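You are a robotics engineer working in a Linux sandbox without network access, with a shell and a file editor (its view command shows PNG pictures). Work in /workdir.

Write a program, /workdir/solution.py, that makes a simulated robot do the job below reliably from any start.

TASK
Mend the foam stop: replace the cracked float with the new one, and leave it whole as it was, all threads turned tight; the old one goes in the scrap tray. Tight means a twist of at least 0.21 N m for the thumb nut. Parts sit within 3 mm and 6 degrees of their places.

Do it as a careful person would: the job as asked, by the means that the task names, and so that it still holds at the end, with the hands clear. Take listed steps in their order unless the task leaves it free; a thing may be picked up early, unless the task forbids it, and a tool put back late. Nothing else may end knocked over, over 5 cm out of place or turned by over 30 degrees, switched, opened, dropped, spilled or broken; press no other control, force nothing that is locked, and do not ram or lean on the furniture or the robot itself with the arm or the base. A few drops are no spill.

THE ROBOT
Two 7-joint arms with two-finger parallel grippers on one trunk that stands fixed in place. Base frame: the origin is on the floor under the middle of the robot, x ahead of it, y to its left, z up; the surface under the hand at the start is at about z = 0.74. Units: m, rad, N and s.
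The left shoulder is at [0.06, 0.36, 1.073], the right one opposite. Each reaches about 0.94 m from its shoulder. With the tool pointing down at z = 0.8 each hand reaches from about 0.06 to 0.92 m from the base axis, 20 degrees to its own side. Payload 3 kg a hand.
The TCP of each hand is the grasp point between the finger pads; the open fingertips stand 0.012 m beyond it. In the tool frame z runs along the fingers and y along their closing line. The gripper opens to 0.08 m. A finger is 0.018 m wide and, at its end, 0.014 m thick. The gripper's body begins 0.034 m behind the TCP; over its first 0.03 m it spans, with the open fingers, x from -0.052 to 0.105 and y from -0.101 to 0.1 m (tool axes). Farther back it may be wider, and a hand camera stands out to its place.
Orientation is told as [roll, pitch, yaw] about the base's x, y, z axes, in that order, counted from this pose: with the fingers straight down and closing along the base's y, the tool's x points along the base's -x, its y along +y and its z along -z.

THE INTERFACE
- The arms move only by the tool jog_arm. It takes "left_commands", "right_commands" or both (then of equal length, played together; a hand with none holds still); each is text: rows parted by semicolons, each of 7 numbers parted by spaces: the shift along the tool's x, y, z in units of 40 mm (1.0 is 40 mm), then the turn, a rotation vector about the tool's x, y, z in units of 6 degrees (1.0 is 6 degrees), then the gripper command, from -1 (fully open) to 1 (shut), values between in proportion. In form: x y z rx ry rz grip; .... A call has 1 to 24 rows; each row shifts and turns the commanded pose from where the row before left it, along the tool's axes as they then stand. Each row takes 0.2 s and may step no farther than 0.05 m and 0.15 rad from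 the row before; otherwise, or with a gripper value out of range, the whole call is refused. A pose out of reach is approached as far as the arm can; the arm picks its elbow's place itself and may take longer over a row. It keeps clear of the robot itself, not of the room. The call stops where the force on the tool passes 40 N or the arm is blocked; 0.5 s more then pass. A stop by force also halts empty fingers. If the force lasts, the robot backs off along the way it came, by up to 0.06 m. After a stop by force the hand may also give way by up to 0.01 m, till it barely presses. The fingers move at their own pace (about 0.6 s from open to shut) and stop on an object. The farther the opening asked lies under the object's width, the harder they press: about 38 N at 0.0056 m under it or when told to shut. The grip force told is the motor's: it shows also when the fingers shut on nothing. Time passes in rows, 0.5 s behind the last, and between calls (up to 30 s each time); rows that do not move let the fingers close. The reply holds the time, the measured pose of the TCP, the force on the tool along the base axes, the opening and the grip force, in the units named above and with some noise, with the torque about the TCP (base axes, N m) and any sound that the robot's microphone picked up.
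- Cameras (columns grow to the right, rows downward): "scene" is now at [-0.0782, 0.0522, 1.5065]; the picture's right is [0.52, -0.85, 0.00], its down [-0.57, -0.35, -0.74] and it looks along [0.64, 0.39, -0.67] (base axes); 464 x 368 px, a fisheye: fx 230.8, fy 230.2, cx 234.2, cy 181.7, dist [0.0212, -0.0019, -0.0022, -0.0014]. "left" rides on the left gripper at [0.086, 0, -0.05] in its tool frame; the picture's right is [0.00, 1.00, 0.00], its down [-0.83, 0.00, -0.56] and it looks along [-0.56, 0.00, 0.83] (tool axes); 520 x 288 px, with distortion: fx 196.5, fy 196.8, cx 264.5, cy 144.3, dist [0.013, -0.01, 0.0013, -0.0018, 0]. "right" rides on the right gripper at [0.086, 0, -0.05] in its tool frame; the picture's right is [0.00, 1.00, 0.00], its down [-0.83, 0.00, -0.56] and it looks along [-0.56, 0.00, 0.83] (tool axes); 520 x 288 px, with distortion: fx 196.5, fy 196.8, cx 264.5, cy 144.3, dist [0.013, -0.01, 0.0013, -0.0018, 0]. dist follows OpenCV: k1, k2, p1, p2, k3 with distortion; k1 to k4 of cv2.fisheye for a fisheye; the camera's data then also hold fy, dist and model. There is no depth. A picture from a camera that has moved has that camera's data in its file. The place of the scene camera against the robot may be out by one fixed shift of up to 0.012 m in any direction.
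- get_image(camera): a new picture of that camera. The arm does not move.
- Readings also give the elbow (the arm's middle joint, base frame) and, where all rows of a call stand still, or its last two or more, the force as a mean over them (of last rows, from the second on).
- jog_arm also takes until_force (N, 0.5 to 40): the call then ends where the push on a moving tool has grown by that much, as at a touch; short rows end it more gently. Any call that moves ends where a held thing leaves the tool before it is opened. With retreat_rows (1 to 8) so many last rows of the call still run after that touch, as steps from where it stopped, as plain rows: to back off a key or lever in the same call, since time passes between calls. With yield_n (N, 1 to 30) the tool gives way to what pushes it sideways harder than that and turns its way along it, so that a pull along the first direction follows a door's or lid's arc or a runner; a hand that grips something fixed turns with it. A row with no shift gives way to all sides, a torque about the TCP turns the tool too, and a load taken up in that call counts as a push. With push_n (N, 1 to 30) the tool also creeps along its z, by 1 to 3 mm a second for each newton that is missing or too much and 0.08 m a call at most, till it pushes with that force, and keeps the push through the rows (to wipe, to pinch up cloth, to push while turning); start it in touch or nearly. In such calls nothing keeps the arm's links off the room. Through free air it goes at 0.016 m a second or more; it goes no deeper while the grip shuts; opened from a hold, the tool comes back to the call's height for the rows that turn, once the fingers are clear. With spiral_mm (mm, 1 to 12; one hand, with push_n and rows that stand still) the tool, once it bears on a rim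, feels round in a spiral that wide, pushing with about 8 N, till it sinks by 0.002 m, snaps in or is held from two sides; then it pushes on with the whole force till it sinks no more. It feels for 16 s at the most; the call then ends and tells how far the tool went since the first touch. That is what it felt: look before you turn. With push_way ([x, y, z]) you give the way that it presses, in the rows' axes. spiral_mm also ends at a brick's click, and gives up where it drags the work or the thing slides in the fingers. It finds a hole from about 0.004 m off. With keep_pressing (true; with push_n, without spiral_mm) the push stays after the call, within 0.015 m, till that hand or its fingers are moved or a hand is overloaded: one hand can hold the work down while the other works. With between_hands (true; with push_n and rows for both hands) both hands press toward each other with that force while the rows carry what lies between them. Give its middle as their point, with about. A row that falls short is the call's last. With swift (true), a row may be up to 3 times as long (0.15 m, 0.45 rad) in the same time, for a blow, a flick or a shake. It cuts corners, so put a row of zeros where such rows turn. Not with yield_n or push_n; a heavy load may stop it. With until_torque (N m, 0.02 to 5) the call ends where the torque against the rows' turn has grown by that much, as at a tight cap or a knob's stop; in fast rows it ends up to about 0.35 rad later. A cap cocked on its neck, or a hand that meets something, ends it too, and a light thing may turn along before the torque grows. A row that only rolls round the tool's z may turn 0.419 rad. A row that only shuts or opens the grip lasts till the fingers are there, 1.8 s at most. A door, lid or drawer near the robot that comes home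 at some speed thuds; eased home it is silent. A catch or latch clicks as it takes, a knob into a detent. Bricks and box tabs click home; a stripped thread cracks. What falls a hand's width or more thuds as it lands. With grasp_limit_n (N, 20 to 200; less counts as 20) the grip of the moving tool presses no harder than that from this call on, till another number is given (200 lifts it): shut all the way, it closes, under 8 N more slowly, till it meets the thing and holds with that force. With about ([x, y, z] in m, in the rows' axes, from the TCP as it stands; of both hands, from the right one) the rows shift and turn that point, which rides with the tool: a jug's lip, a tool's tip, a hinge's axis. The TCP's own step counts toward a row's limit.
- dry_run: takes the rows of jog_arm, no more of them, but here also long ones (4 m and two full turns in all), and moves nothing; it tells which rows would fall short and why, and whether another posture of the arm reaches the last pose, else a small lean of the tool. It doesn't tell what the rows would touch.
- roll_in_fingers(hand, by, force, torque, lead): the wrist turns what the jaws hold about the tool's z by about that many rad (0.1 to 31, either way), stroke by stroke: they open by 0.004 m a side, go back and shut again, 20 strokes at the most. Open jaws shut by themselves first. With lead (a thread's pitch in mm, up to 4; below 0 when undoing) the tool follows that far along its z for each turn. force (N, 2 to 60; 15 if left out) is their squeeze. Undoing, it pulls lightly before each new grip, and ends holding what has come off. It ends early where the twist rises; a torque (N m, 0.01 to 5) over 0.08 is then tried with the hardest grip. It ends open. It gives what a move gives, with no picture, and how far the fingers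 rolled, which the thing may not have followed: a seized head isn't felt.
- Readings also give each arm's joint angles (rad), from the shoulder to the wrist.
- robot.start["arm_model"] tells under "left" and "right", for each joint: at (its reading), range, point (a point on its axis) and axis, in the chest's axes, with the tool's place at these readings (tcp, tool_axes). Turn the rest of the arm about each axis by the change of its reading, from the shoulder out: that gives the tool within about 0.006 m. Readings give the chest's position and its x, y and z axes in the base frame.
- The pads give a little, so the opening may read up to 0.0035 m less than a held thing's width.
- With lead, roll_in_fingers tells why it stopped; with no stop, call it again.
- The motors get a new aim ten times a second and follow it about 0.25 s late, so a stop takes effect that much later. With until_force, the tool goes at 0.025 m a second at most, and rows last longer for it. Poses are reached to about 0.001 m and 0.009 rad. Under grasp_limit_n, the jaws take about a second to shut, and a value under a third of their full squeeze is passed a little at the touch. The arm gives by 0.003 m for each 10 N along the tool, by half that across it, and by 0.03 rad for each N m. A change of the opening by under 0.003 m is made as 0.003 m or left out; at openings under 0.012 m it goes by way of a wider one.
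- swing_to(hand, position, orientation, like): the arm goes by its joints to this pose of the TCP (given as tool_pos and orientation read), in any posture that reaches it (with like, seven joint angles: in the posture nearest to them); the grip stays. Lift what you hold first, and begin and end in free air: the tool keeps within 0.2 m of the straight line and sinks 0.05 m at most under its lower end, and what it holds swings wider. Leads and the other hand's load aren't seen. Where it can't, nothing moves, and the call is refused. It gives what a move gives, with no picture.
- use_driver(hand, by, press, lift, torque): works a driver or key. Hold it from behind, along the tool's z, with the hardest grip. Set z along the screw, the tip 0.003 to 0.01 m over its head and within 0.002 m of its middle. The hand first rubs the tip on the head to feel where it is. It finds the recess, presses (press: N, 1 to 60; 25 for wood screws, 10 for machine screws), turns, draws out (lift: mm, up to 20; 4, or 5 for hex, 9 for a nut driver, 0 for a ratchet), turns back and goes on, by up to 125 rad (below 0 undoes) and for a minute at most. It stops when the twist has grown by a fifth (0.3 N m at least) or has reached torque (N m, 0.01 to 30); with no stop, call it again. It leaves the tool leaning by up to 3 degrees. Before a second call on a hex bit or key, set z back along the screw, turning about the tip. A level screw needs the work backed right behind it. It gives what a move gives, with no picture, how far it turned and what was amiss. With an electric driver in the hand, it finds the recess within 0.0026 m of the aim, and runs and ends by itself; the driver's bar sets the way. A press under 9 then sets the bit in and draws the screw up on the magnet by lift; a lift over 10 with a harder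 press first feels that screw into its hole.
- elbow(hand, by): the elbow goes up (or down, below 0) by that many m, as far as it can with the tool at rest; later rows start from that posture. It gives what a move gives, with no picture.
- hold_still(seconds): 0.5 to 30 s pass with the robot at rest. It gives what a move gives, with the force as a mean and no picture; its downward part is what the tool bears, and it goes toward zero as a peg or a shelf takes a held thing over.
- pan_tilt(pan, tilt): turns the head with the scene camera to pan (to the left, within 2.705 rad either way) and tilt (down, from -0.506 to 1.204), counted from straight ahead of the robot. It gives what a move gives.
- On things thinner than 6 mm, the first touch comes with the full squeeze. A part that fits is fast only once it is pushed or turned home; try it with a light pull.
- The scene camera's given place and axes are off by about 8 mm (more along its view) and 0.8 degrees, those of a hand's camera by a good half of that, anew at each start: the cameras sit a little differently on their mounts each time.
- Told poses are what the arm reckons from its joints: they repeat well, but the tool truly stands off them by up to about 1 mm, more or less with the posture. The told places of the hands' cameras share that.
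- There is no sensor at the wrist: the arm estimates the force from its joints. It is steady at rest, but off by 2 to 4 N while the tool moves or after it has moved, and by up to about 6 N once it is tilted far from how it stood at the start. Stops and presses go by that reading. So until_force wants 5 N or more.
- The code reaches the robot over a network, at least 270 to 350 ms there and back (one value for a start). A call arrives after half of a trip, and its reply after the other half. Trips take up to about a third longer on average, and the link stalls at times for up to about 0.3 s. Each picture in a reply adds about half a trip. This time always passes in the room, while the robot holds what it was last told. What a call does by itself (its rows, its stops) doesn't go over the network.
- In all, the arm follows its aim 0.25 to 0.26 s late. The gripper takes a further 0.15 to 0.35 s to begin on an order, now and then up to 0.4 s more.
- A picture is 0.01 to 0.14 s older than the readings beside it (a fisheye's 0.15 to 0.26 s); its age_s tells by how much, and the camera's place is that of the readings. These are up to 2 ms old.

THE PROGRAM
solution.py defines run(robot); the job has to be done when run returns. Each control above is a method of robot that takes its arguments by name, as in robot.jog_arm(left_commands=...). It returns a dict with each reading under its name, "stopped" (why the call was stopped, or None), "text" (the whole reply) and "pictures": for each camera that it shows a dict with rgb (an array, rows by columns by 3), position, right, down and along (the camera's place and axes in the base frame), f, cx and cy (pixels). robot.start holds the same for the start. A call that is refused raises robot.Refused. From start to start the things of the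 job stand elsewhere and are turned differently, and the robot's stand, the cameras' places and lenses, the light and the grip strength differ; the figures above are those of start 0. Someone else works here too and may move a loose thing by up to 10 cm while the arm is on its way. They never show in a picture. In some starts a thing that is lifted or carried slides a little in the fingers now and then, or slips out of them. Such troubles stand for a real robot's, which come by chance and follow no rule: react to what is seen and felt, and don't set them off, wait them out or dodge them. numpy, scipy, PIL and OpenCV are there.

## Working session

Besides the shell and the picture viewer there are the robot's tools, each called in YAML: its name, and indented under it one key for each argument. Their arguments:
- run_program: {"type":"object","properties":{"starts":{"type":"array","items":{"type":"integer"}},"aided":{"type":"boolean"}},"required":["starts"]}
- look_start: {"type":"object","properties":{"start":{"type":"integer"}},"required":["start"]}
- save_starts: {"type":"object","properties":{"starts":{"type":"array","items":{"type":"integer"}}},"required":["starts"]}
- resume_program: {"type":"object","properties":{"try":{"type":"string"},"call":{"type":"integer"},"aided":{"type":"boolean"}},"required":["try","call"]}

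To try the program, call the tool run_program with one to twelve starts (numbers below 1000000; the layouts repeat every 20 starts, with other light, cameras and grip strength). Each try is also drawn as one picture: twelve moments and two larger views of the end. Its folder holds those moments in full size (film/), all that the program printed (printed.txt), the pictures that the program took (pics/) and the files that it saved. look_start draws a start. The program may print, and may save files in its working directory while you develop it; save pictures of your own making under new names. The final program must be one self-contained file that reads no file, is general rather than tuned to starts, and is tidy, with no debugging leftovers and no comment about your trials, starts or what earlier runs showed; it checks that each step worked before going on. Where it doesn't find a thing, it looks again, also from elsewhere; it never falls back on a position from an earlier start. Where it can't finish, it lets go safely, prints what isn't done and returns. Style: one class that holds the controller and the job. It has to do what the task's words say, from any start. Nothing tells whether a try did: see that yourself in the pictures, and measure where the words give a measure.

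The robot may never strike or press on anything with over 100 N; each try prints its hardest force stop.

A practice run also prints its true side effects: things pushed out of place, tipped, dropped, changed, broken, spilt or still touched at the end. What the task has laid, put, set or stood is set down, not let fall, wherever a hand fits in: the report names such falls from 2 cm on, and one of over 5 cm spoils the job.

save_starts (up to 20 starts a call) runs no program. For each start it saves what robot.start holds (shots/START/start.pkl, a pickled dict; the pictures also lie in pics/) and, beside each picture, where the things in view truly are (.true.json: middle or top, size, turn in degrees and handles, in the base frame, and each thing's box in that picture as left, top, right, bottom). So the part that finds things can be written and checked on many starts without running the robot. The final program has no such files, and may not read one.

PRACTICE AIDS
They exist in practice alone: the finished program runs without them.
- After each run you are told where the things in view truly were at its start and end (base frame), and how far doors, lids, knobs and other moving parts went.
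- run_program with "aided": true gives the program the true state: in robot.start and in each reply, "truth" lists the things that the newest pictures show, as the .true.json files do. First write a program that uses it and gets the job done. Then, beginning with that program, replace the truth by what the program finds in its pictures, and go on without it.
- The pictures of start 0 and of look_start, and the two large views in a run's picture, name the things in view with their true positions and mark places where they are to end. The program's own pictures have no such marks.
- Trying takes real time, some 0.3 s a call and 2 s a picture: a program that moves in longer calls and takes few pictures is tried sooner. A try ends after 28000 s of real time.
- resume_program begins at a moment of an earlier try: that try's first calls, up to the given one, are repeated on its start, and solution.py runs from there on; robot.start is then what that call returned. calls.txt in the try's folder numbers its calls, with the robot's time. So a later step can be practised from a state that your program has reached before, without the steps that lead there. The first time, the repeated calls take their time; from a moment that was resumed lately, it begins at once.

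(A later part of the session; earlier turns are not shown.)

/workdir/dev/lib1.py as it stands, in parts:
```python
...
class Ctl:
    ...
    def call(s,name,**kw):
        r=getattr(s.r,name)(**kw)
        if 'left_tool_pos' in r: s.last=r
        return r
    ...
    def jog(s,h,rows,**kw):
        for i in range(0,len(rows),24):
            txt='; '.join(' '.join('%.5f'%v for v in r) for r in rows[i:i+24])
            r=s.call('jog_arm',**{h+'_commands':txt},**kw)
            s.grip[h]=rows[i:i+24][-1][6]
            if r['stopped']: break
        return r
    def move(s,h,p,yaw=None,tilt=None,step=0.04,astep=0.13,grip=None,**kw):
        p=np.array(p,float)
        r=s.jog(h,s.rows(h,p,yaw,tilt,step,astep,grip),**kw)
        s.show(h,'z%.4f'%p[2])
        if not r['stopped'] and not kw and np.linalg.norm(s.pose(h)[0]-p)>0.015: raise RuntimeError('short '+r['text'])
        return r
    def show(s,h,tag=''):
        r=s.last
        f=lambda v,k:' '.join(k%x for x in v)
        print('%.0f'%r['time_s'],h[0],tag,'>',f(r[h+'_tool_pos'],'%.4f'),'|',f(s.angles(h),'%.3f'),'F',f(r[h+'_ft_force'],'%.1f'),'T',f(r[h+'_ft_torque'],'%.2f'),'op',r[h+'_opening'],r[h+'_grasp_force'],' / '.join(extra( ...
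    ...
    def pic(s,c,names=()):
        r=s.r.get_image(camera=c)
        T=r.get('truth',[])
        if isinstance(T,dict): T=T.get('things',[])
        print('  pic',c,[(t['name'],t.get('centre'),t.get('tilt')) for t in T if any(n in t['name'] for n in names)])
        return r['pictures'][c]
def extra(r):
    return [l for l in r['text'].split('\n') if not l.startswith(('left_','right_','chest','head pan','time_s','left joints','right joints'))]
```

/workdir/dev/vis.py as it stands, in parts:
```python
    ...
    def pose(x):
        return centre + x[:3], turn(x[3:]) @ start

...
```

```bash
cd /workdir; cat dev/lib1.py; cat dev/dbg.py; cat dev/io_.py; cat dev/mk.sh; cat dev/kin.py
```

```text
import numpy as np, cv2, time
from scipy.spatial.transform import Rotation as Rot
R0=np.diag([-1.,1.,-1.]); Z=np.array([0,0,1.])
SH={'left':np.array([0.06,0.36]),'right':np.array([0.06,-0.36])}
def rot(rpy): return Rot.from_euler('xyz',rpy).as_matrix()@R0
def wrap(a): return (a+np.pi)%(2*np.pi)-np.pi
def att(yaw,tilt):
    # tilt>0: camera on top (fingers point to the camera's side)
    return Rot.from_euler('z',yaw).as_matrix()@R0@Rot.from_euler('y',tilt).as_matrix()
def G(op): return 1-2*op/0.08
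class Ctl:
    def __init__(s,robot):
        s.r=robot; s.last=robot.start
        s.grip={h:(1. if s.last[h+'_grasp_force']>3 else max(-1,G(s.last[h+'_opening']))) for h in SH}
    def pose(s,h): return np.array(s.last[h+'_tool_pos']),rot(s.last[h+'_orientation'])
    def angles(s,h):
        p,R=s.pose(h); y=R[:,1]; yaw=np.arctan2(-y[0],y[1])
        M=att(yaw,0).T@R; tilt=np.arctan2(M[0,2],M[2,2])
        w=p-0.2*R[:,2]; d=w[:2]-SH[h]; j7=s.last[h+'_joint angles'][6]
        est=np.arctan2(d[1],d[0])+(j7 if h=='left' else -j7)
        return est+wrap(yaw-est),tilt
    def call(s,name,**kw):
        r=getattr(s.r,name)(**kw)
        if 'left_tool_pos' in r: s.last=r
        return r
    def rows(s,h,p1,yaw=None,tilt=None,step=0.04,astep=0.13,grip=None):
        p0,R=s.pose(h); y0,t0=s.angles(h)
        yaw=y0 if yaw is None else yaw; tilt=t0 if tilt is None else tilt
        n=int(max(1,np.ceil(np.linalg.norm(p1-p0)/step),np.ceil(np.hypot(yaw-y0,tilt-t0)/astep)))
        g=s.grip[h] if grip is None else grip
        out=[]
        for i in range(1,n+1):
            Rn=att(y0+(yaw-y0)*i/n,t0+(tilt-t0)*i/n)
            out.append(list(R.T@((p1-p0)/n)/0.04)+list(Rot.from_matrix(R.T@Rn).as_rotvec()/np.radians(6))+[g]); R=Rn
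        return out
    def jog(s,h,rows,**kw):
        for i in range(0,len(rows),24):
            txt='; '.join(' '.join('%.5f'%v for v in r) for r in rows[i:i+24])
            r=s.call('jog_arm',**{h+'_commands':txt},**kw)
            s.grip[h]=rows[i:i+24][-1][6]
            if r['stopped']: break
        return r
    def move(s,h,p,yaw=None,tilt=None,step=0.04,astep=0.13,grip=None,**kw):
        p=np.array(p,float)
        r=s.jog(h,s.rows(h,p,yaw,tilt,step,astep,grip),**kw)
        s.show(h,'z%.4f'%p[2])
        if not r['stopped'] and not kw and np.linalg.norm(s.pose(h)[0]-p)>0.015: raise RuntimeError('short '+r['text'])
        return r
    def show(s,h,tag=''):
        r=s.last
        f=lambda v,k:' '.join(k%x for x in v)
        print('%.0f'%r['time_s'],h[0],tag,'>',f(r[h+'_tool_pos'],'%.4f'),'|',f(s.angles(h),'%.3f'),'F',f(r[h+'_ft_force'],'%.1f'),'T',f(r[h+'_ft_torque'],'%.2f'),'op',r[h+'_opening'],r[h+'_grasp_force'],' / '.join(extra(r))[:260])
    def setgrip(s,h,opening,n=1,**kw):
        r=s.jog(h,[[0,0,0,0,0,0,G(opening)]]*n,**kw); s.show(h,'grip %.4f'%opening); return r
    def pic(s,c,names=()):
        r=s.r.get_image(camera=c)
        T=r.get('truth',[])
        if isinstance(T,dict): T=T.get('things',[])
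        print('  pic',c,[(t['name'],t.get('centre'),t.get('tilt')) for t in T if any(n in t['name'] for n in names)])
        return r['pictures'][c]
def extra(r):
    return [l for l in r['text'].split('\n') if not l.startswith(('left_','right_','chest','head pan','time_s','left joints','right joints'))]
import sys; sys.path.insert(0,'/workdir/dev')
from io_ import *
from vis import *
import vis
np.set_printoptions(precision=4,suppress=True,linewidth=220)
CAM=np.array([[0,1,0],[-0.8280,0,-0.5607],[-0.5607,0,0.8280]])
def V(f,opening=0.08):
    p=load(f); A=np.array([p['right'],p['down'],p['along']]); tool=A.T@CAM
    tcp=p['position']-tool@np.array([0.086,0,-0.05])
    v=make_view(p,tcp,tool,opening); v.rgb=p['rgb']; return v
def draw(view,items,size=300,margin=12):
    allp=[];F=[]
    for name,c,a in items:
        fr=frame_of(a); local,across,px,w=find_edges(view,name,c,fr,2)
        m=project(view,c+local@fr.T); allp.append(m); F.append((m,px,w))
    allp=np.concatenate(allp)
    if not len(allp): allp=np.array([[0,0],[520,288]])
    mid=(allp.min(0)+allp.max(0))/2; half=(allp.max(0)-allp.min(0)).max()/2+margin; s=size/(2*half)
    M=np.array([[s,0,size/2-s*mid[0]],[0,s,size/2-s*mid[1]]])
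    im=cv2.warpAffine(view.rgb,M,(size,size),flags=cv2.INTER_CUBIC)
    for m,px,w in F:
        for a,b,k in zip(m,px,w):
            cv2.circle(im,tuple(np.round(M@[*a,1]).astype(int)),1,(0,255,0) if k>0.4 and np.linalg.norm(a-b)<1 else (255,0,0),-1)
    return im
def mont(ims,cols,out='/workdir/pics/a.png'):
    h,w=ims[0].shape[:2]; M=np.zeros((h*((len(ims)+cols-1)//cols),w*cols,3),np.uint8)
    for i,im in enumerate(ims): M[(i//cols)*h:(i//cols+1)*h,(i%cols)*w:(i%cols+1)*w]=im
    cv2.imwrite(out,M[:,:,::-1])
def calib(views,top,sig=0.01):
    def scene(x):
        return [(remount(v,x[:6]),n,top+x[6:]+dz*UP,np.eye(3)) for v in views for n,dz in (('nut',0),('head',-0.023))]
    x,s=fit_edges(scene,[.004]*3+[.007]*3+[sig]*3,(12,9,7,5,3,2.5,2,2))
    return x,s
import json,glob,numpy as np,cv2
def load(f):
    p=json.load(open(f[:-4]+'.json')); p={k:(np.array(v) if isinstance(v,list) else v) for k,v in p.items()}
    p['rgb']=cv2.imread(f)[:,:,::-1].copy(); return p
def truth(i):
    T={}
    for c in ['scene','left','right']:
        for t in json.load(open(f'/workdir/shots/{i%20}/pics/000_{c}.true.json'))['things']: T[t['name']]=t
    return T
def proj(p,P):
    R=np.array([p['right'],p['down'],p['along']]); q=(np.atleast_2d(P)-p['position'])@R.T
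    K=np.array([[p['f'],0,p['cx']],[0,p['fy'],p['cy']],[0,0,1]])
    return cv2.projectPoints(q,np.zeros(3),np.zeros(3),K,np.array(p['dist'],float))[0][:,0]
cat dev/lib1.py $1 | sed 's/^def run(robot)/def run0(robot)/' > solution.py
cat >> solution.py <<'EOT'
def run(robot):
    try: run0(robot)
    except Exception:
        import traceback; print(traceback.format_exc()[-900:])
    print('\n'*3000)
EOT
import pickle,sys
sys.path.insert(0,'dev')
from lib1 import *
S=pickle.load(open('shots/0/start.pkl','rb'))
class Arm:
    def __init__(s,h):
        m=S['arm_model'][h]; s.h=h
        s.at=np.array(m['at']); s.rng=np.array(m['range']); s.pt=np.array(m['point'])+[0,0,1.073]; s.ax=np.array(m['axis']); s.ax/=np.linalg.norm(s.ax,axis=1)[:,None]
        s.tcp=np.array(m['tcp'])+[0,0,1.073]; s.R=np.array(m['tool_axes']).T
    def fk(s,q):
        R=np.eye(3); t=np.zeros(3); P=[];A=[]
        for i in range(7):
            P.append(R@s.pt[i]+t); A.append(R@s.ax[i])
            r=cv2.Rodrigues(s.ax[i]*(q[i]-s.at[i]))[0]
            t=t+R@(s.pt[i]-r@s.pt[i]); R=R@r
        return R@s.tcp+t,R@s.R,np.array(P),np.array(A)
    def ik(s,p,Rt,q,it=30):
        mid=s.rng.mean(1); half=(s.rng[:,1]-s.rng[:,0])/2
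        for k in range(it):
            x,R,P,A=s.fk(q)
            e=np.r_[p-x,0.3*cv2.Rodrigues(Rt@R.T)[0].ravel()]
            J=np.vstack([np.cross(A,x-P).T,0.3*A.T])
            Ji=J.T@np.linalg.inv(J@J.T+1e-4*np.eye(6))
            g=-((q-mid)/half)**5*0.3; g[2]-=0.05*q[2]
            q=np.clip(q+np.clip(Ji@e+(np.eye(7)-Ji@J)@g,-.3,.3),s.rng[:,0],s.rng[:,1])
        x,R,P,A=s.fk(q)
        return q,np.linalg.norm(np.r_[p-x,0.3*cv2.Rodrigues(Rt@R.T)[0].ravel()]),np.linalg.svd(J)[1][-1],P
if __name__=='__main__':
    np.set_printoptions(precision=2,suppress=True,linewidth=200)
    a=Arm('right')
    for r in [0.35,0.45,0.55,0.65,0.75,0.85,0.92]:
      for z in [0.77,0.95]:
        line='r=%.2f z=%.2f '%(r,z)
        for rel in [-110,-90,60,90,120,150,180,195]:
            q=a.at.copy(); p=np.array([0.06+r,-0.36,z])
            p0=np.array([0.06+0.5,-0.36,1.0])
            for u in np.linspace(0,1,8): q,*_=a.ik(p0,att(np.radians(rel)*u,0),q,4)
            for u in np.linspace(0,1,8): q,e,sv,P=a.ik(p0+(p-p0)*u,att(np.radians(rel),np.radians(48)*u),q,8)
            m=np.minimum(q-a.rng[:,0],a.rng[:,1]-q)
            line+='| %d: %s '%(rel,'   --    ' if e>0.002 else '%.2f j%d %.2f'%(m.min(),m.argmin()+1,sv))
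        print(line)
```

```bash
cd /workdir; cat dev/t1.py; echo ------; cat dev/t2.py; echo ------; cat dev/e7.py; ls runs; nproc; free -g; cat shots/0/pics/000_scene.true.json | head -c 3500
```

```text
from dbg import *
import time
ims=[]
for d in sorted(glob.glob('/workdir/runs/011_*')):
    i=int(d.split('start')[1]); T=truth(i); top=np.array(T['thumb nut']['centre'])
    fs=sorted(glob.glob(d+'/pics/*left.png'))[1:5]
    views=[V(f) for f in fs]
    t=time.time(); x,s=calib(views,top)
    print(i,'score %.2f'%s,x[:3]*1000,np.degrees(x[3:6]),'pos err',x[6:]*1000,'%.1fs'%(time.time()-t))
    for v in views:
        v=remount(v,x[:6]); r=fit_part([v],'nut',top+x[6:],UP,lean=1e-4); r2=fit_part([v],'head',top+x[6:]-0.023*UP,UP,lean=1e-4)
        print('      nut',np.round((r.centre-top)*1000,1),'%.2f'%r.score,' head',np.round((r2.centre-top+0.023*UP)*1000,1),'%.2f'%r2.score) if i in(21,26) else None
        if i in (21,26,32): ims.append(draw(v,[('nut',top+x[6:],UP),('head',top+x[6:]-0.023*UP,UP)]))
mont(ims,6)
------
from dbg import *
D=[]
for d in sorted(glob.glob('/workdir/runs/011_*')):
    i=int(d.split('start')[1]); T=truth(i); top=np.array(T['thumb nut']['centre'])
    D.append((i,top,[V(f) for f in sorted(glob.glob(d+'/pics/*left.png'))[0:5]]))
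def cal(views,top):
    return fit_edges(lambda x:[(remount(v,x[:6]),'nut',top+x[6:],np.eye(3)) for v in views],[.004]*3+[.007]*3+[.01]*3,(12,9,7,5,3,2.5,2,2))
def ev(r,lo,ch,hole):
    vis.SECTIONS['nut']=[outline_mm((hole,-10),(9,-10),(9,lo),(r,lo),(r,10-ch),(r-ch,10),(hole,10))]
    out=[cal(v,top) for i,top,v in D]
    E=np.array([x[6:] for x,s in out])*1000
    print(r,lo,ch,hole,'score %.3f'%np.mean([s for x,s in out]),'mean',E.mean(0).round(2),'sd',E.std(0).round(2))
    return out
for a in [(16.2,-4,1,4.3),(16.5,-4,1,4.3),(16.8,-4,1,4.3),(16.5,-5,1,4.3),(16.5,-3,1,4.3),(16.5,-4,0.5,4.3),(16.5,-4,1.5,4.3),(16.5,-4,1,4.0),(16.5,-4,1,4.6)]: ev(*a)
------
def truth(r,name):
    T=r.get('truth',[])
    if isinstance(T,dict): T=T.get('things',[])
    for t in T:
        if t['name']==name: return t
def run(robot):
    c=Ctl(robot); c.show=lambda h,tag='': print('   STOP',tag,c.last['time_s'],c.last[h+'_tool_pos'],c.last[h+'_opening'],extra(c.last)) if c.last['stopped'] and 'as much as' not in c.last['stopped'] else None
    A=np.array(truth(robot.start,'thumb nut')['centre'])*[1,1,0]
    N=np.array(truth(robot.start,'new float')['centre'])*[1,1,0]
    h='left'; th=np.radians(50)
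    c.move('right',[0.35,-0.45,1.12],0.3,0.3); c.pic('right')
    pl=np.arctan2(A[1]-0.36,A[0]-0.06)
    for yaw,t,z in [(pl+1.2,0,0.97),(pl,0,1.0),(pl-1.9,0,0.96),(pl-2.1,th,0.96)]:
        c.move(h,A+Z*z,yaw,t); c.pic(h)
    spots=[np.array([0.40,0.36,0]),np.array([0.38,0.22,0])]
    for k in range(4):
        pl=np.arctan2(N[1]-0.36,N[0]-0.06)
        if k==0:
            d=N-A; yaw=np.arctan2(d[1],d[0])+np.pi; yaw=pl-0.8+wrap(yaw-pl+0.8); t=0
            if np.linalg.norm(d)>0.16 or abs(yaw-pl+0.8)>2.5: yaw=pl
        elif k%2: yaw=pl-2.1; t=th
        else: yaw=pl; t=0
        c.move(h,N+Z*0.97,yaw,t,grip=G(0.06))
        for j in range(3):
            c.move(h,N+Z*0.83,yaw,t)
            tt=truth(robot.get_image(camera=h),'new float'); N2=np.array(tt['centre'])*[1,1,0]
            d=np.linalg.norm(N2-N); N=N2
            if d<0.003: break
            print('moved',k,d,tt['tilt'])
        c.move(h,N+Z*0.768,yaw,t,step=0.01,until_force=8)
        c.setgrip(h,0,grasp_limit_n=30)
        S=spots[k%2]
        ok=True
        for nm,p in [('lift',N+Z*0.95),('carry',S+Z*0.95),('down',S+Z*0.79)]:
            c.move(h,p,yaw if nm=='lift' else (0 if t==0 else -2.3),t)
            if nm=='carry' and not c.last['stopped']: continue
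            tt=truth(robot.get_image(camera=h),'new float'); p,R=c.pose(h)
            if tt: print(k,nm,c.last['time_s'],'rel',np.round((np.array(tt['centre'])-p)*1000,1),'tilt',tt['tilt'],'op',c.last[h+'_opening'],tt['centre'])
            if c.last[h+'_opening']<0.02 or c.last['stopped']: ok=False; break
        if ok:
            c.move(h,S+Z*0.76,step=0.003,until_force=6); N=S
        c.setgrip(h,0.06)
        p,R=c.pose(h); c.move(h,[p[0],p[1],0.97])
        if not ok:
            tt=truth(robot.get_image(camera=h),'new float'); print('after',tt)
            N=np.array(tt['centre'])*[1,1,0]
            if tt['tilt']>20: return
002_start4
003_start4
004_start4
005_start4
006_start4
007_start4
008_start4
009_start4
010_start4
011_start21
011_start23
011_start25
011_start26
011_start27
011_start28
011_start29
011_start32
2
               total        used        free      shared  buff/cache   available
Mem:               3           0           3           0           0           3
Swap:              0           0           0
{"time_s": 0.0, "things": [{"name": "new float", "centre": [0.593, 0.144, 0.759], "size": [0.034, 0.034, 0.038], "yaw": -22.0, "tilt": 0, "foot_top_z": [0.74, 0.778], "box": [294, 206, 302, 218]}, {"name": "sight tube", "centre": [0.525, 0.1, 0.825], "size": [0.051, 0.051, 0.08], "yaw": -90.0, "tilt": 0, "foot_top_z": [0.785, 0.865], "box": [297, 211, 314, 230]}, {"name": "chamber head", "centre": [0.525, 0.1, 0.87], "size": [0.054, 0.054, 0.026], "yaw": -90.0, "tilt": 0, "foot_top_z": [0.857, 0.883], "box": [302, 202, 317, 216]}, {"name": "thumb nut", "centre": [0.525, 0.1, 0.893], "size": [0.033, 0.033, 0.02], "yaw": -90.0, "tilt": 0, "foot_top_z": [0.883, 0.903], "box": [306, 200, 316, 210]}, {"name": "cracked float", "centre": [0.525, 0.1, 0.812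], "size": [0.034, 0.034, 0.038], "yaw": -90.0, "tilt": 0, "foot_top_z": [0.793, 0.831], "box": [301, 213, 311, 226]}, {"name": "fob scrap", "top": [0.669, -0.077, 0.744], "size": [0.124, 0.094], "yaw": -93.0}, {"name": "scrap tray", "centre": [0.669, -0.077, 0.754], "size": [0.13, 0.1, 0.028], "yaw": -93.0, "tilt": 0, "foot_top_z": [0.74, 0.768], "box": [332, 206, 365, 237]}]}
```

View /workdir/start0/pics/000_scene.png

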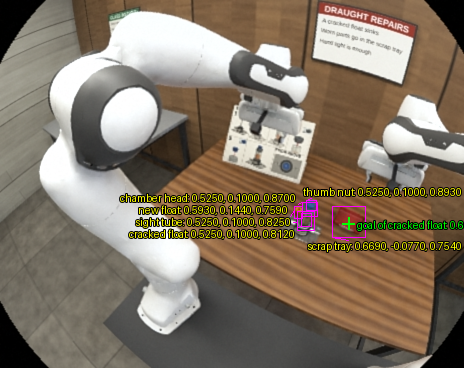

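```bash
cd /workdir; cat dev/mont.py; ls runs/008_start4/pics/*.png | xargs -n1 basename | tr '\n' ' '; echo; ls runs/009_start4/pics/*.png | xargs -n1 basename | tr '\n' ' '; echo; ls runs/010_start4/pics/*.png | xargs -n1 basename | tr '\n' ' '; echo;  ls runs/011_start21/pics/*.png | xargs -n1 basename | tr '\n' ' '; cat runs/008_start4/printed.txt | grep -v '^$' | cut -c1-260 | head -80
```

```text
import sys
from PIL import Image
# usage: mont.py out cols scale rot files...
out,cols,scale,rot=sys.argv[1],int(sys.argv[2]),float(sys.argv[3]),int(sys.argv[4])
ims=[Image.open(f).convert('RGB') for f in sys.argv[5:]]
ims=[im.rotate(rot,expand=True).resize((int(im.size[0]*scale),int(im.size[1]*scale)),Image.LANCZOS) for im in ims]
w=max(i.size[0] for i in ims);h=max(i.size[1] for i in ims)
M=Image.new('RGB',(w*cols,h*((len(ims)+cols-1)//cols)))
for i,im in enumerate(ims): M.paste(im,((i%cols)*w,(i//cols)*h))
M.save(out)
040_right.png 045_right.png 046_left.png 052_right.png 056_right.png 059_right.png 064_left.png 067_right.png 074_right.png 078_right.png 079_left.png 084_right.png 089_left.png 092_right.png 099_right.png 103_right.png 104_left.png 
105_left.png 108_right.png 110_right.png 112_right.png 115_right.png 117_right.png 119_right.png 123_right.png 127_right.png 130_right.png 134_left.png 137_left.png 139_left.png 142_left.png 144_left.png 146_left.png 148_left.png 152_left.png 
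158_right.png 161_right.png 165_right.png 169_right.png 173_right.png 177_right.png 184_right.png 187_right.png 190_right.png 193_right.png 197_right.png 201_right.png 205_right.png 211_right.png 215_right.png 218_right.png 221_right.png 224_right.png 228_right.png 233_right.png 237_right.png 240_right.png 243_right.png 246_right.png 
000_left.png 000_right.png 000_scene.png 002_right.png 004_left.png 007_left.png 010_left.png 012_left.png 016_left.png 021_left.png 025_left.png 033_left.png 038_left.png 042_left.png 050_left.png 052_left.png 057_left.png 061_left.png 069_left.png 074_left.png 078_left.png 222 l z0.9660 > 0.5251 0.2896 0.9660 | -1.565 -0.712 F 0.6 -0.8 0.4 T 0.37 0.07 -0.19 op 0.0799 0.1 
231 r z0.9700 > 0.5241 0.1001 0.9691 | 0.007 -0.002 F -1.5 -1.6 -0.9 T 0.26 -0.26 0.03 op 0.0314 25.4 
  pic right []
  pic left []
234 r z0.9700 > 0.4193 -0.0198 0.9697 | -0.010 0.000 F -0.7 0.9 0.3 T -0.08 0.05 -0.10 op 0.0314 25.2 
236 r z0.7660 > 0.4197 -0.0201 0.7655 | -0.000 0.002 F -0.2 -0.2 0.7 T -0.20 -0.06 0.01 op 0.0311 25.1 
238 r z0.7520 > 0.4195 -0.0192 0.7585 | 0.000 0.002 F -1.6 -1.3 -0.6 T 0.02 -0.13 0.21 op 0.0311 25.0 stopped in row 6 (right hand): the force on the tool changed by as much as was asked; the commanded pose now lies on the row's line, as far along as the tool 
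240 r grip 0.0500 > 0.4196 -0.0193 0.7584 | 0.000 0.002 F -1.5 -1.4 -0.8 T 0.01 -0.12 0.23 op 0.0503 0.0 
241 r z0.8084 > 0.4193 -0.0196 0.8081 | 0.000 -0.002 F 0.3 -2.4 -1.5 T 0.32 0.14 -0.05 op 0.0503 0.1 
  pic right [('thumb nut', [0.419, -0.019, 0.75], 0)]
243 r z0.9700 > 0.4205 -0.0201 0.9708 | 0.000 -0.002 F -0.7 -0.5 0.0 T -0.01 -0.17 -0.14 op 0.0799 0.0 
245 r z0.9500 > 0.5240 0.1000 0.9499 | -0.000 0.000 F -0.1 -1.6 0.4 T 0.10 -0.16 -0.03 op 0.0799 0.1 
  pic right []
247 r z0.8780 > 0.5237 0.1001 0.8775 | 0.000 -0.002 F -1.9 -0.7 -0.5 T 0.04 -0.30 0.01 op 0.0799 0.1 
249 r grip 0.0000 > 0.5241 0.0999 0.8775 | 0.000 -0.002 F -1.6 -0.7 -0.5 T 0.04 -0.29 0.00 op 0.0536 35.3 
  pic right []
251 r z0.8810 > 0.5250 0.1005 0.8803 | 0.000 -0.002 F -0.2 -1.4 -1.2 T 0.08 -0.15 -0.11 op 0.0536 34.6 
252 r z0.8840 > 0.5244 0.0996 0.8845 | 0.000 0.002 F -1.7 -1.1 -2.3 T -0.01 -0.15 -0.10 op 0.0536 35.2 
253 r z0.8870 > 0.5248 0.1006 0.8868 | 0.000 0.003 F -1.1 -0.4 -0.4 T -0.05 -0.13 -0.12 op 0.0536 34.3 
254 r z0.8900 > 0.5251 0.0996 0.8905 | -0.000 0.002 F -0.5 -1.1 0.0 T 0.04 0.07 -0.11 op 0.0536 34.9 
  pic left [('sight tube', [0.525, 0.1, 0.825], 0), ('chamber head', [0.526, 0.1, 0.883], 1)]
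257 r z0.9400 > 0.5245 0.0998 0.9395 | 0.000 0.003 F -0.9 -1.2 -1.2 T 0.01 -0.07 -0.17 op 0.0536 34.5 
  pic right [('sight tube', [0.525, 0.1, 0.825], 0), ('chamber head', [0.525, 0.1, 0.932], 0)]
258 r z0.9700 > 0.5250 0.1002 0.9699 | 0.000 -0.004 F -1.3 -0.2 -1.9 T -0.10 -0.04 0.09 op 0.0536 35.3 
260 r z0.9700 > 0.4199 -0.1212 0.9707 | 0.002 -0.002 F -1.5 0.7 0.5 T -0.11 -0.09 -0.18 op 0.0536 34.9 
262 r z0.7690 > 0.4206 -0.1202 0.7688 | 0.002 0.000 F 0.2 -1.4 0.2 T 0.23 -0.03 0.07 op 0.0536 34.8 
265 r z0.7550 > 0.4205 -0.1198 0.7609 | 0.002 0.002 F 0.3 0.0 -0.2 T -0.11 0.02 0.02 op 0.0536 34.6 stopped in row 7 (right hand): the force on the tool changed by as much as was asked; the commanded pose now lies on the row's line, as far along as the tool go
266 r grip 0.0800 > 0.4200 -0.1201 0.7609 | 0.002 0.002 F 1.1 -0.2 -0.7 T -0.10 0.10 0.01 op 0.0795 0.1 
268 r z0.8109 > 0.4200 -0.1201 0.8105 | 0.002 -0.000 F 0.3 -0.6 -0.9 T -0.11 -0.01 -0.10 op 0.0795 0.1 
  pic right [('chamber head', [0.42, -0.12, 0.753], 0)]
270 r z0.9700 > 0.4193 -0.1208 0.9702 | -0.007 -0.004 F 0.5 -1.4 -2.1 T 0.11 0.14 -0.11 op 0.0795 0.1 
272 r z0.9500 > 0.5243 0.1002 0.9501 | 0.002 0.002 F -1.0 0.2 -0.4 T -0.01 -0.12 -0.07 op 0.0795 0.0 
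  pic right []
  pic left []
275 r z0.8800 > 0.5248 0.1007 0.8792 | 0.002 0.000 F 0.1 -0.4 -0.4 T 0.02 0.08 0.06 op 0.0795 0.1 
278 r z0.8550 > 0.5247 0.0990 0.8633 | 0.002 0.000 F -0.4 -1.2 0.9 T 0.06 0.08 -0.14 op 0.0795 0.0 stopped in row 11 (right hand): the force on the tool changed by as much as was asked; the commanded pose now lies on the row's line, as far along as the tool go
279 r z0.8653 > 0.5250 0.1009 0.8654 | 0.002 0.003 F -0.3 -2.2 -0.5 T 0.09 -0.03 -0.11 op 0.0795 0.2 
281 r grip 0.0000 > 0.5250 0.1007 0.8654 | 0.002 0.003 F -0.3 -2.2 -0.4 T 0.11 -0.03 -0.11 op 0.0503 35.2 
  pic right []
283 r z0.8683 > 0.5241 0.1000 0.8684 | -0.007 -0.005 F -0.6 -0.7 -0.9 T 0.05 0.06 -0.17 op 0.0503 34.3 
284 r z0.8713 > 0.5254 0.0996 0.8704 | 0.002 0.004 F -0.7 -1.0 -0.3 T 0.08 -0.04 -0.08 op 0.0503 35.0 
285 r z0.8743 > 0.5248 0.1001 0.8750 | 0.002 0.000 F 0.0 -0.8 -0.4 T 0.05 0.02 -0.10 op 0.0503 35.2 
286 r z0.8773 > 0.5244 0.1002 0.8775 | 0.003 -0.005 F -0.2 -1.9 0.4 T 0.10 -0.03 -0.17 op 0.0503 34.5 
  pic left [('sight tube', [0.525, 0.1, 0.837], 0)]
290 r z0.9950 > 0.5247 0.1001 0.9951 | -0.005 0.005 F -0.5 -1.7 -1.1 T 0.07 -0.03 -0.22 op 0.0503 35.0 
  pic right [('sight tube', [0.525, 0.1, 0.955], 0), ('cracked float', [0.525, 0.1, 0.812], 0)]
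293 r z0.9950 > 0.4198 -0.2206 0.9954 | 0.003 -0.000 F 0.0 -0.4 -0.9 T 0.05 0.06 -0.02 op 0.0503 34.6 
294 r z0.9700 > 0.4206 -0.2192 0.9710 | 0.003 -0.000 F -1.3 -1.9 1.6 T -0.01 -0.15 0.02 op 0.0503 35.1 
296 r z0.8283 > 0.4199 -0.2205 0.8282 | -0.005 -0.003 F -0.5 -0.2 0.0 T -0.09 0.01 -0.03 op 0.0503 35.0 
298 r z0.8143 > 0.4202 -0.2198 0.8206 | -0.005 -0.002 F -0.4 -1.4 0.4 T 0.14 0.06 0.06 op 0.0503 34.7 stopped in row 6 (right hand): the force on the tool changed by as much as was asked; the commanded pose now lies on the row's line, as far along as the tool 
300 r grip 0.0800 > 0.4202 -0.2198 0.8206 | -0.005 -0.002 F -0.1 -1.4 0.3 T 0.15 0.07 0.05 op 0.0799 0.1 
301 r z0.8706 > 0.4200 -0.2207 0.8706 | 0.004 0.004 F 0.9 -0.5 -0.2 T 0.04 0.06 -0.20 op 0.0799 0.1 
  pic right [('sight tube', [0.42, -0.22, 0.78], 0)]
303 r z0.9700 > 0.4201 -0.2193 0.9697 | 0.002 -0.002 F 0.7 0.5 -2.0 T -0.21 0.11 -0.12 op 0.0799 0.1 
306 r z0.9500 > 0.5257 0.1006 0.9494 | 0.001 -0.000 F -0.3 -2.0 1.0 T 0.22 -0.08 -0.06 op 0.0799 0.1 
  pic right []
  pic left []
```

```bash
cd /workdir; P=runs/008_start4/pics; python dev/mont.py pics/a.png 3 1 0 $P/040_right.png $P/045_right.png $P/052_right.png $P/056_right.png $P/059_right.png $P/067_right.png $P/074_right.png $P/078_right.png $P/084_right.png $P/092_right.png $P/099_right.png $P/103_right.png;  P=runs/009_start4/pics; python dev/mont.py pics/b.png 3 1 0 $P/108_right.png $P/110_right.png $P/112_right.png $P/115_right.png $P/119_right.png $P/123_right.png $P/130_right.png $P/134_left.png $P/137_left.png $P/142_left.png $P/146_left.png $P/152_left.png
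```

```text
(no output)
```

View /workdir/pics/a.png

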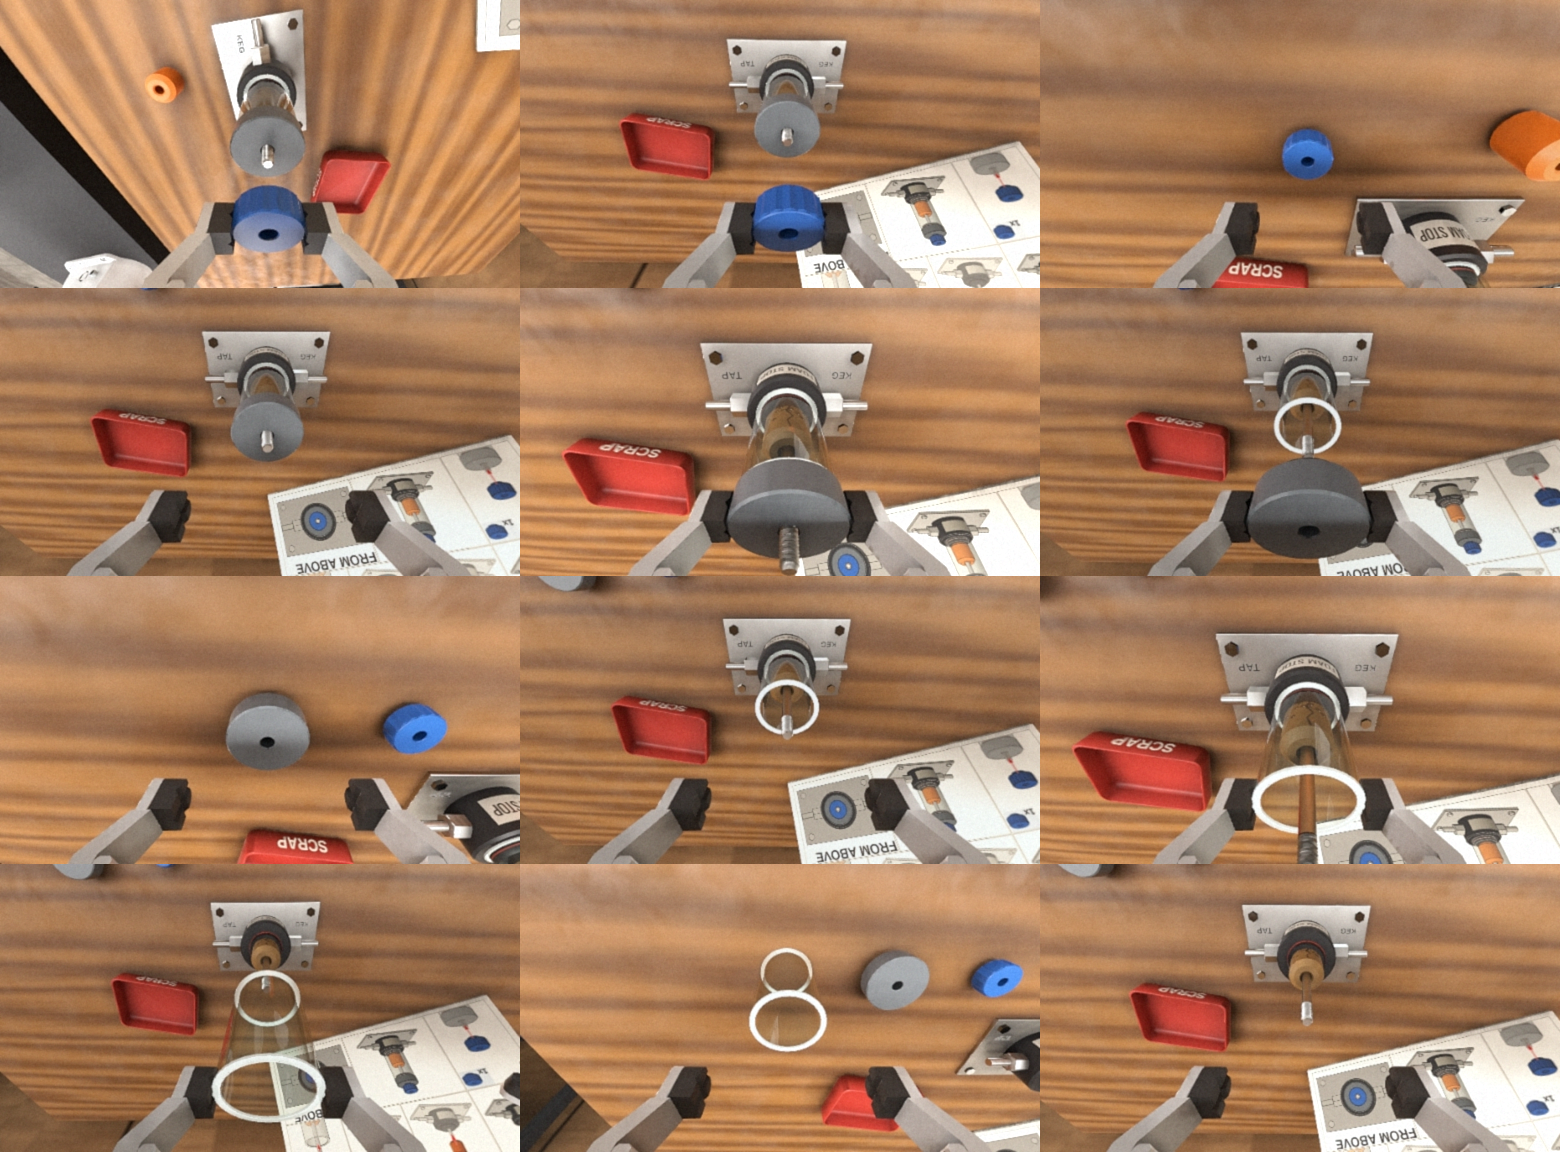

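View /workdir/pics/b.png

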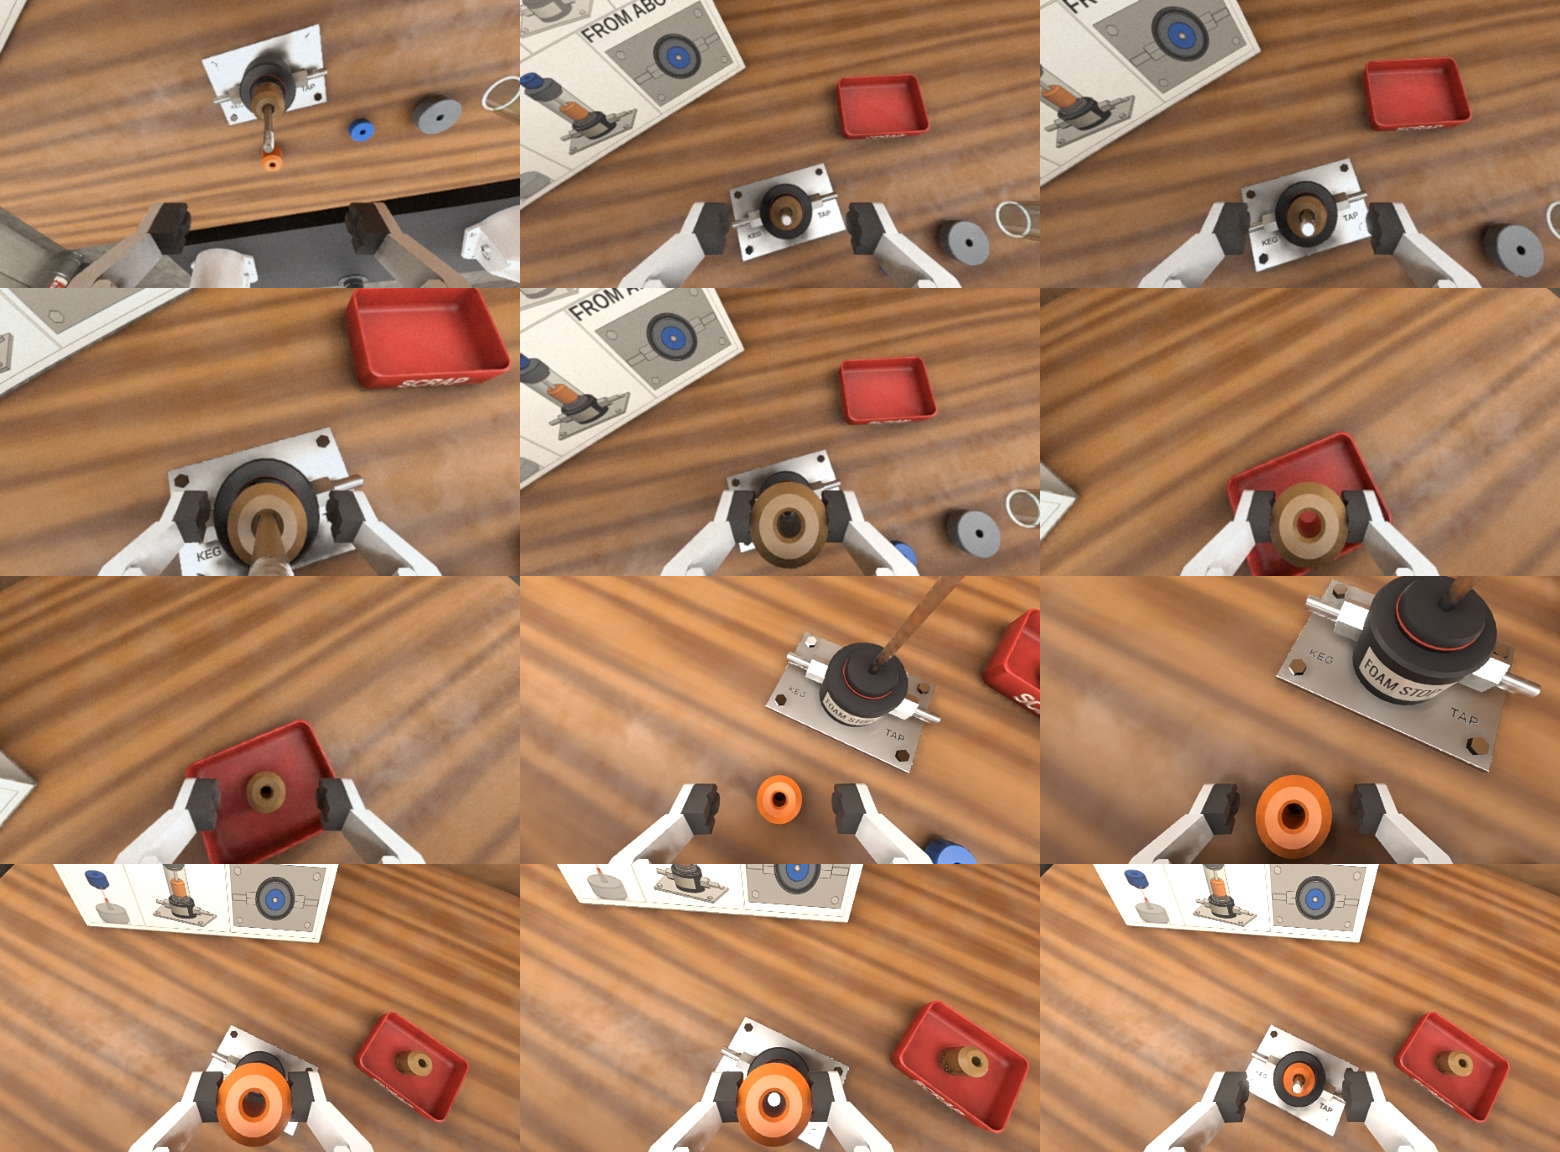

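```bash
cd /workdir; tail -n 75 runs/010_start4/calls.txt | cut -c1-170; grep -v '^$' runs/010_start4/printed.txt | tail -n 32 | cut -c1-420
```

```text
139 403.9 s get_image
140 407.3 s jog_arm
141 408.4 s jog_arm
142 411.9 s jog_arm
143 412.3 s get_image
144 413.9 s jog_arm
145 414.9 s jog_arm
146 418.2 s jog_arm
147 418.5 s get_image
148 419.9 s jog_arm
149 421.0 s jog_arm
150 423.9 s jog_arm
151 424.3 s get_image
152 425.7 s jog_arm
153 426.8 s jog_arm
154 430.3 s jog_arm
155 431.8 s jog_arm
156 433.2 s jog_arm
157 433.6 s get_image
158 436.3 s jog_arm
159 438.1 s jog_arm
160 438.5 s get_image
161 440.7 s jog_arm
162 442.8 s jog_arm
163 443.1 s get_image
164 445.1 s jog_arm
165 447.4 s jog_arm
166 447.8 s get_image
167 449.6 s jog_arm
168 452.7 s jog_arm
169 453.0 s get_image
170 454.4 s jog_arm
171 455.5 s jog_arm
172 458.6 s jog_arm
173 459.0 s get_image
174 460.4 s jog_arm
175 461.5 s jog_arm
176 464.5 s jog_arm
177 464.8 s get_image
178 466.2 s jog_arm
179 467.3 s jog_arm
180 470.1 s jog_arm
181 471.9 s jog_arm
182 473.2 s jog_arm
183 473.6 s get_image
184 475.4 s jog_arm
185 477.3 s jog_arm
186 477.6 s get_image
187 479.9 s jog_arm
188 482.1 s jog_arm
189 482.4 s get_image
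190 484.4 s jog_arm
191 486.1 s jog_arm
192 486.4 s get_image
193 488.2 s jog_arm
194 490.4 s jog_arm
195 490.7 s get_image
196 491.9 s jog_arm
197 492.9 s jog_arm
198 494.7 s jog_arm
199 495.1 s get_image
200 496.3 s jog_arm
201 497.4 s jog_arm
202 499.3 s jog_arm
203 499.6 s get_image
204 500.9 s jog_arm
205 502.0 s jog_arm
206 504.7 s jog_arm
207 505.0 s get_image
208 570.8 s roll_in_fingers
209 571.2 s get_image
210 636.6 s roll_in_fingers
211 636.9 s get_image
212 674.3 s roll_in_fingers
213 674.7 s get_image
477 r z0.8040 > 0.4184 -0.0196 0.8047 | -0.002 0.000 F -0.4 -1.0 0.4 T 0.01 -0.08 0.01 op 0.0599 0.0 stops so far: 1, the hardest at 45 N
  pic right [('thumb nut', [0.419, -0.019, 0.75], 0)]
480 r z0.7540 > 0.4190 -0.0189 0.7539 | -0.003 0.002 F -0.3 -0.9 0.7 T -0.06 0.05 0.12 op 0.0599 0.1 stops so far: 1, the hardest at 45 N
482 r grip 0.0000 > 0.4190 -0.0188 0.7540 | 0.007 0.005 F -1.2 -1.0 0.7 T -0.06 -0.05 0.11 op 0.0311 34.8 stops so far: 1, the hardest at 45 N
  pic right [('thumb nut', [0.419, -0.019, 0.75], 0)]
484 r z0.9500 > 0.4184 -0.0190 0.9499 | 0.000 0.000 F -1.8 -0.2 -0.5 T -0.12 -0.16 -0.09 op 0.0311 35.0 stops so far: 1, the hardest at 45 N
486 r z0.9500 > 0.5252 0.0995 0.9515 | -0.003 -0.005 F 1.1 -2.3 -1.6 T 0.19 0.07 -0.01 op 0.0311 34.7 stops so far: 1, the hardest at 45 N
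  pic right [('thumb nut', [0.526, 0.1, 0.946], 0)]
488 r z0.9170 > 0.5248 0.1011 0.9162 | -0.004 -0.002 F -1.0 0.6 0.2 T -0.14 -0.03 0.01 op 0.0311 34.5 stops so far: 1, the hardest at 45 N
off (0, 1.0)
490 r z0.8900 > 0.5250 0.1010 0.9105 | -0.004 -0.002 F 1.2 -1.3 0.2 T 0.08 0.17 0.09 op 0.0311 34.8 stops so far: 1, the hardest at 45 N / stopped in row 6 (right hand): the force on the tool changed by as much as was asked; the commanded pose now lies on the row's line, as far along as the tool got
  pic right [('thumb nut', [0.525, 0.101, 0.906], 0)]
492 r z0.9170 > 0.5249 0.1018 0.9168 | 0.007 0.005 F -1.5 -0.2 -1.4 T 0.04 -0.07 -0.15 op 0.0311 34.7 stops so far: 1, the hardest at 45 N
493 r z0.9170 > 0.5247 0.1011 0.9174 | -0.004 -0.002 F -0.2 -0.7 -1.9 T 0.04 0.10 -0.09 op 0.0311 35.5 stops so far: 1, the hardest at 45 N
off (0, 2.0)
495 r z0.8900 > 0.5249 0.1019 0.9111 | -0.004 -0.002 F -0.1 -2.3 -0.7 T 0.08 0.16 0.10 op 0.0311 34.9 stops so far: 1, the hardest at 45 N / stopped in row 5 (right hand): the force on the tool changed by as much as was asked; the commanded pose now lies on the row's line, as far along as the tool got
  pic right [('thumb nut', [0.525, 0.102, 0.907], 0)]
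496 r z0.9170 > 0.5253 0.1017 0.9170 | 0.007 0.007 F 0.3 -0.2 -1.3 T -0.09 0.06 -0.20 op 0.0311 34.9 stops so far: 1, the hardest at 45 N
497 r z0.9170 > 0.5241 0.1026 0.9173 | -0.002 -0.002 F -0.1 -0.3 -0.9 T 0.10 -0.03 -0.19 op 0.0311 34.5 stops so far: 1, the hardest at 45 N
off (0, 3.0)
499 r z0.8900 > 0.5236 0.1032 0.9120 | -0.002 -0.005 F 0.2 0.5 1.0 T -0.06 -0.05 -0.01 op 0.0311 35.5 stops so far: 1, the hardest at 45 N / stopped in row 5 (right hand): the force on the tool changed by as much as was asked; the commanded pose now lies on the row's line, as far along as the tool got
  pic right [('thumb nut', [0.524, 0.103, 0.908], 1)]
501 r z0.9170 > 0.5238 0.1030 0.9171 | -0.004 -0.001 F -0.7 0.1 -1.2 T -0.17 -0.08 -0.07 op 0.0311 35.3 stops so far: 1, the hardest at 45 N
502 r z0.9170 > 0.5245 0.1003 0.9170 | -0.002 -0.001 F -0.3 -0.9 -0.9 T -0.09 0.05 -0.06 op 0.0311 34.9 stops so far: 1, the hardest at 45 N
505 r z0.8900 > 0.5247 0.1001 0.9046 | 0.007 0.000 F 0.3 -0.3 -0.3 T -0.01 -0.14 0.04 op 0.0311 35.1 stops so far: 1, the hardest at 45 N / stopped in row 9 (right hand): the force on the tool changed by as much as was asked; the commanded pose now lies on the row's line, as far along as the tool got
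  pic right [('thumb nut', [0.525, 0.1, 0.9], 0)]
571 r roll > 0.5243 0.1006 0.9016 | -0.874 0.003 F -0.5 0.3 -1.1 T -0.10 -0.08 0.15 op 0.0485 0.1 stops so far: 1, the hardest at 45 N / fingers rolled: 16.581 / strokes: 6
  pic right [('thumb nut', [0.525, 0.1, 0.897], 0)]
637 r roll > 0.5247 0.1002 0.8983 | -1.419 0.004 F 0.0 -1.2 0.2 T 0.06 0.07 -0.03 op 0.0485 0.1 stops so far: 1, the hardest at 45 N / fingers rolled: 16.232 / strokes: 6
  pic right [('thumb nut', [0.525, 0.1, 0.894], 0)]
674 r roll > 0.5247 0.0999 0.8978 | 1.011 -0.007 F 0.5 -0.4 0.6 T 0.00 0.10 -0.05 op 0.0488 0.1 stops so far: 1, the hardest at 45 N / fingers rolled: 4.538 / strokes: 4 / stopped: the twist at the wrist rose to the torque asked for
  pic right [('thumb nut', [0.525, 0.1, 0.893], 0)]
```

```bash
cd /workdir; cat > dev/e8.py <<'EOF'
def txt(rows): return '; '.join(' '.join('%.5f'%v for v in r) for r in rows)
def run(robot):
    c=Ctl(robot); h='right'; A=np.array([0.525,0.1,0])
    c.show(h)
    for p,yaw,t in [((0.6,0.0,1.0),2.6,0.87),((1.05,0.2,0.77),0,0),((0.45,0.0,1.0),4.9,0),((0.3,0.45,0.8),0,0)]:
        rows=c.rows(h,np.array(p),yaw,t,step=0.3,astep=0.8)
        t0=c.last['time_s']
        try:
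            r=robot.dry_run(right_commands=txt(rows)); print(len(rows),{k:v for k,v in r.items() if not k.startswith(('left','right','chest','head'))})
        except robot.Refused as e: print('refused',e)
    for off in [(0,0.002),(0.0025,-0.001),(-0.0012,0),(0,0)]:
        c.move(h,A+[off[0],off[1],0.917],0,0)
        c.move(h,A+[off[0],off[1],0.89],0,0,step=0.003,until_force=6)
        r=c.jog(h,[[0,0,0,0,0,0,1]]*2,push_n=8,spiral_mm=4); c.show(h,'spiral'); print([k for k in r.keys() if not k.startswith(('left','right','chest','head'))], extra(r))
        c.pic(h,['nut'])
        if off!=(0,0): c.move(h,c.pose(h)[0]*[1,1,0]+Z*0.917,0,0,step=0.005)
    for i in range(4):
        r=c.call('roll_in_fingers',hand=h,by=31,force=15,lead=1.25,torque=0.3); c.show(h,'roll'); print({k:v for k,v in r.items() if not k.startswith(('left','right','chest','head','text','truth'))})
        c.pic(h,['nut'])
        if r['stopped']: break
EOF
bash dev/mk.sh dev/e8.py
```

```text
(no output)
```

resume_program:
  try: "runs/010_start4"
  call: 197
  aided: true

```text
start 4: the program ran to its end; ended at 715 s after 29 calls; force stops 1, the hardest at 42 N; side effects: none; picture: runs/012_start4/film.png
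truly, at the start (base frame, m): new float middle [0.406, 0.124, 0.759], turned 107.0 degrees; sight tube middle [0.525, 0.1, 0.825], turned -90.0 degrees; chamber head middle [0.525, 0.1, 0.87], turned -90.0 degrees; thumb nut middle [0.525, 0.1, 0.893], turned -90.0 degrees; cracked float middle [0.525, 0.1, 0.812], turned -90.0 degrees; fob scrap top [0.636, -0.088, 0.744], turned -102.0 degrees; scrap tray middle [0.636, -0.088, 0.754], turned -102.0 degrees; leaflet middle [0.789, 0.335, 0.873], turned -69.0 degrees
truly, at the end (base frame, m): new float middle [0.526, 0.101, 0.812], turned 107.0 degrees; sight tube middle [0.525, 0.1, 0.825], turned -95.0 degrees; chamber head middle [0.429, -0.141, 0.753], turned -91.0 degrees; thumb nut middle [0.525, 0.1, 0.893], turned 77.0 degrees; cracked float middle [0.637, -0.088, 0.763], turned -110.0 degrees; fob scrap top [0.636, -0.088, 0.744], turned -102.0 degrees; scrap tray middle [0.636, -0.088, 0.754], turned -102.0 degrees; leaflet middle [0.789, 0.335, 0.873], turned -69.0 degrees
```

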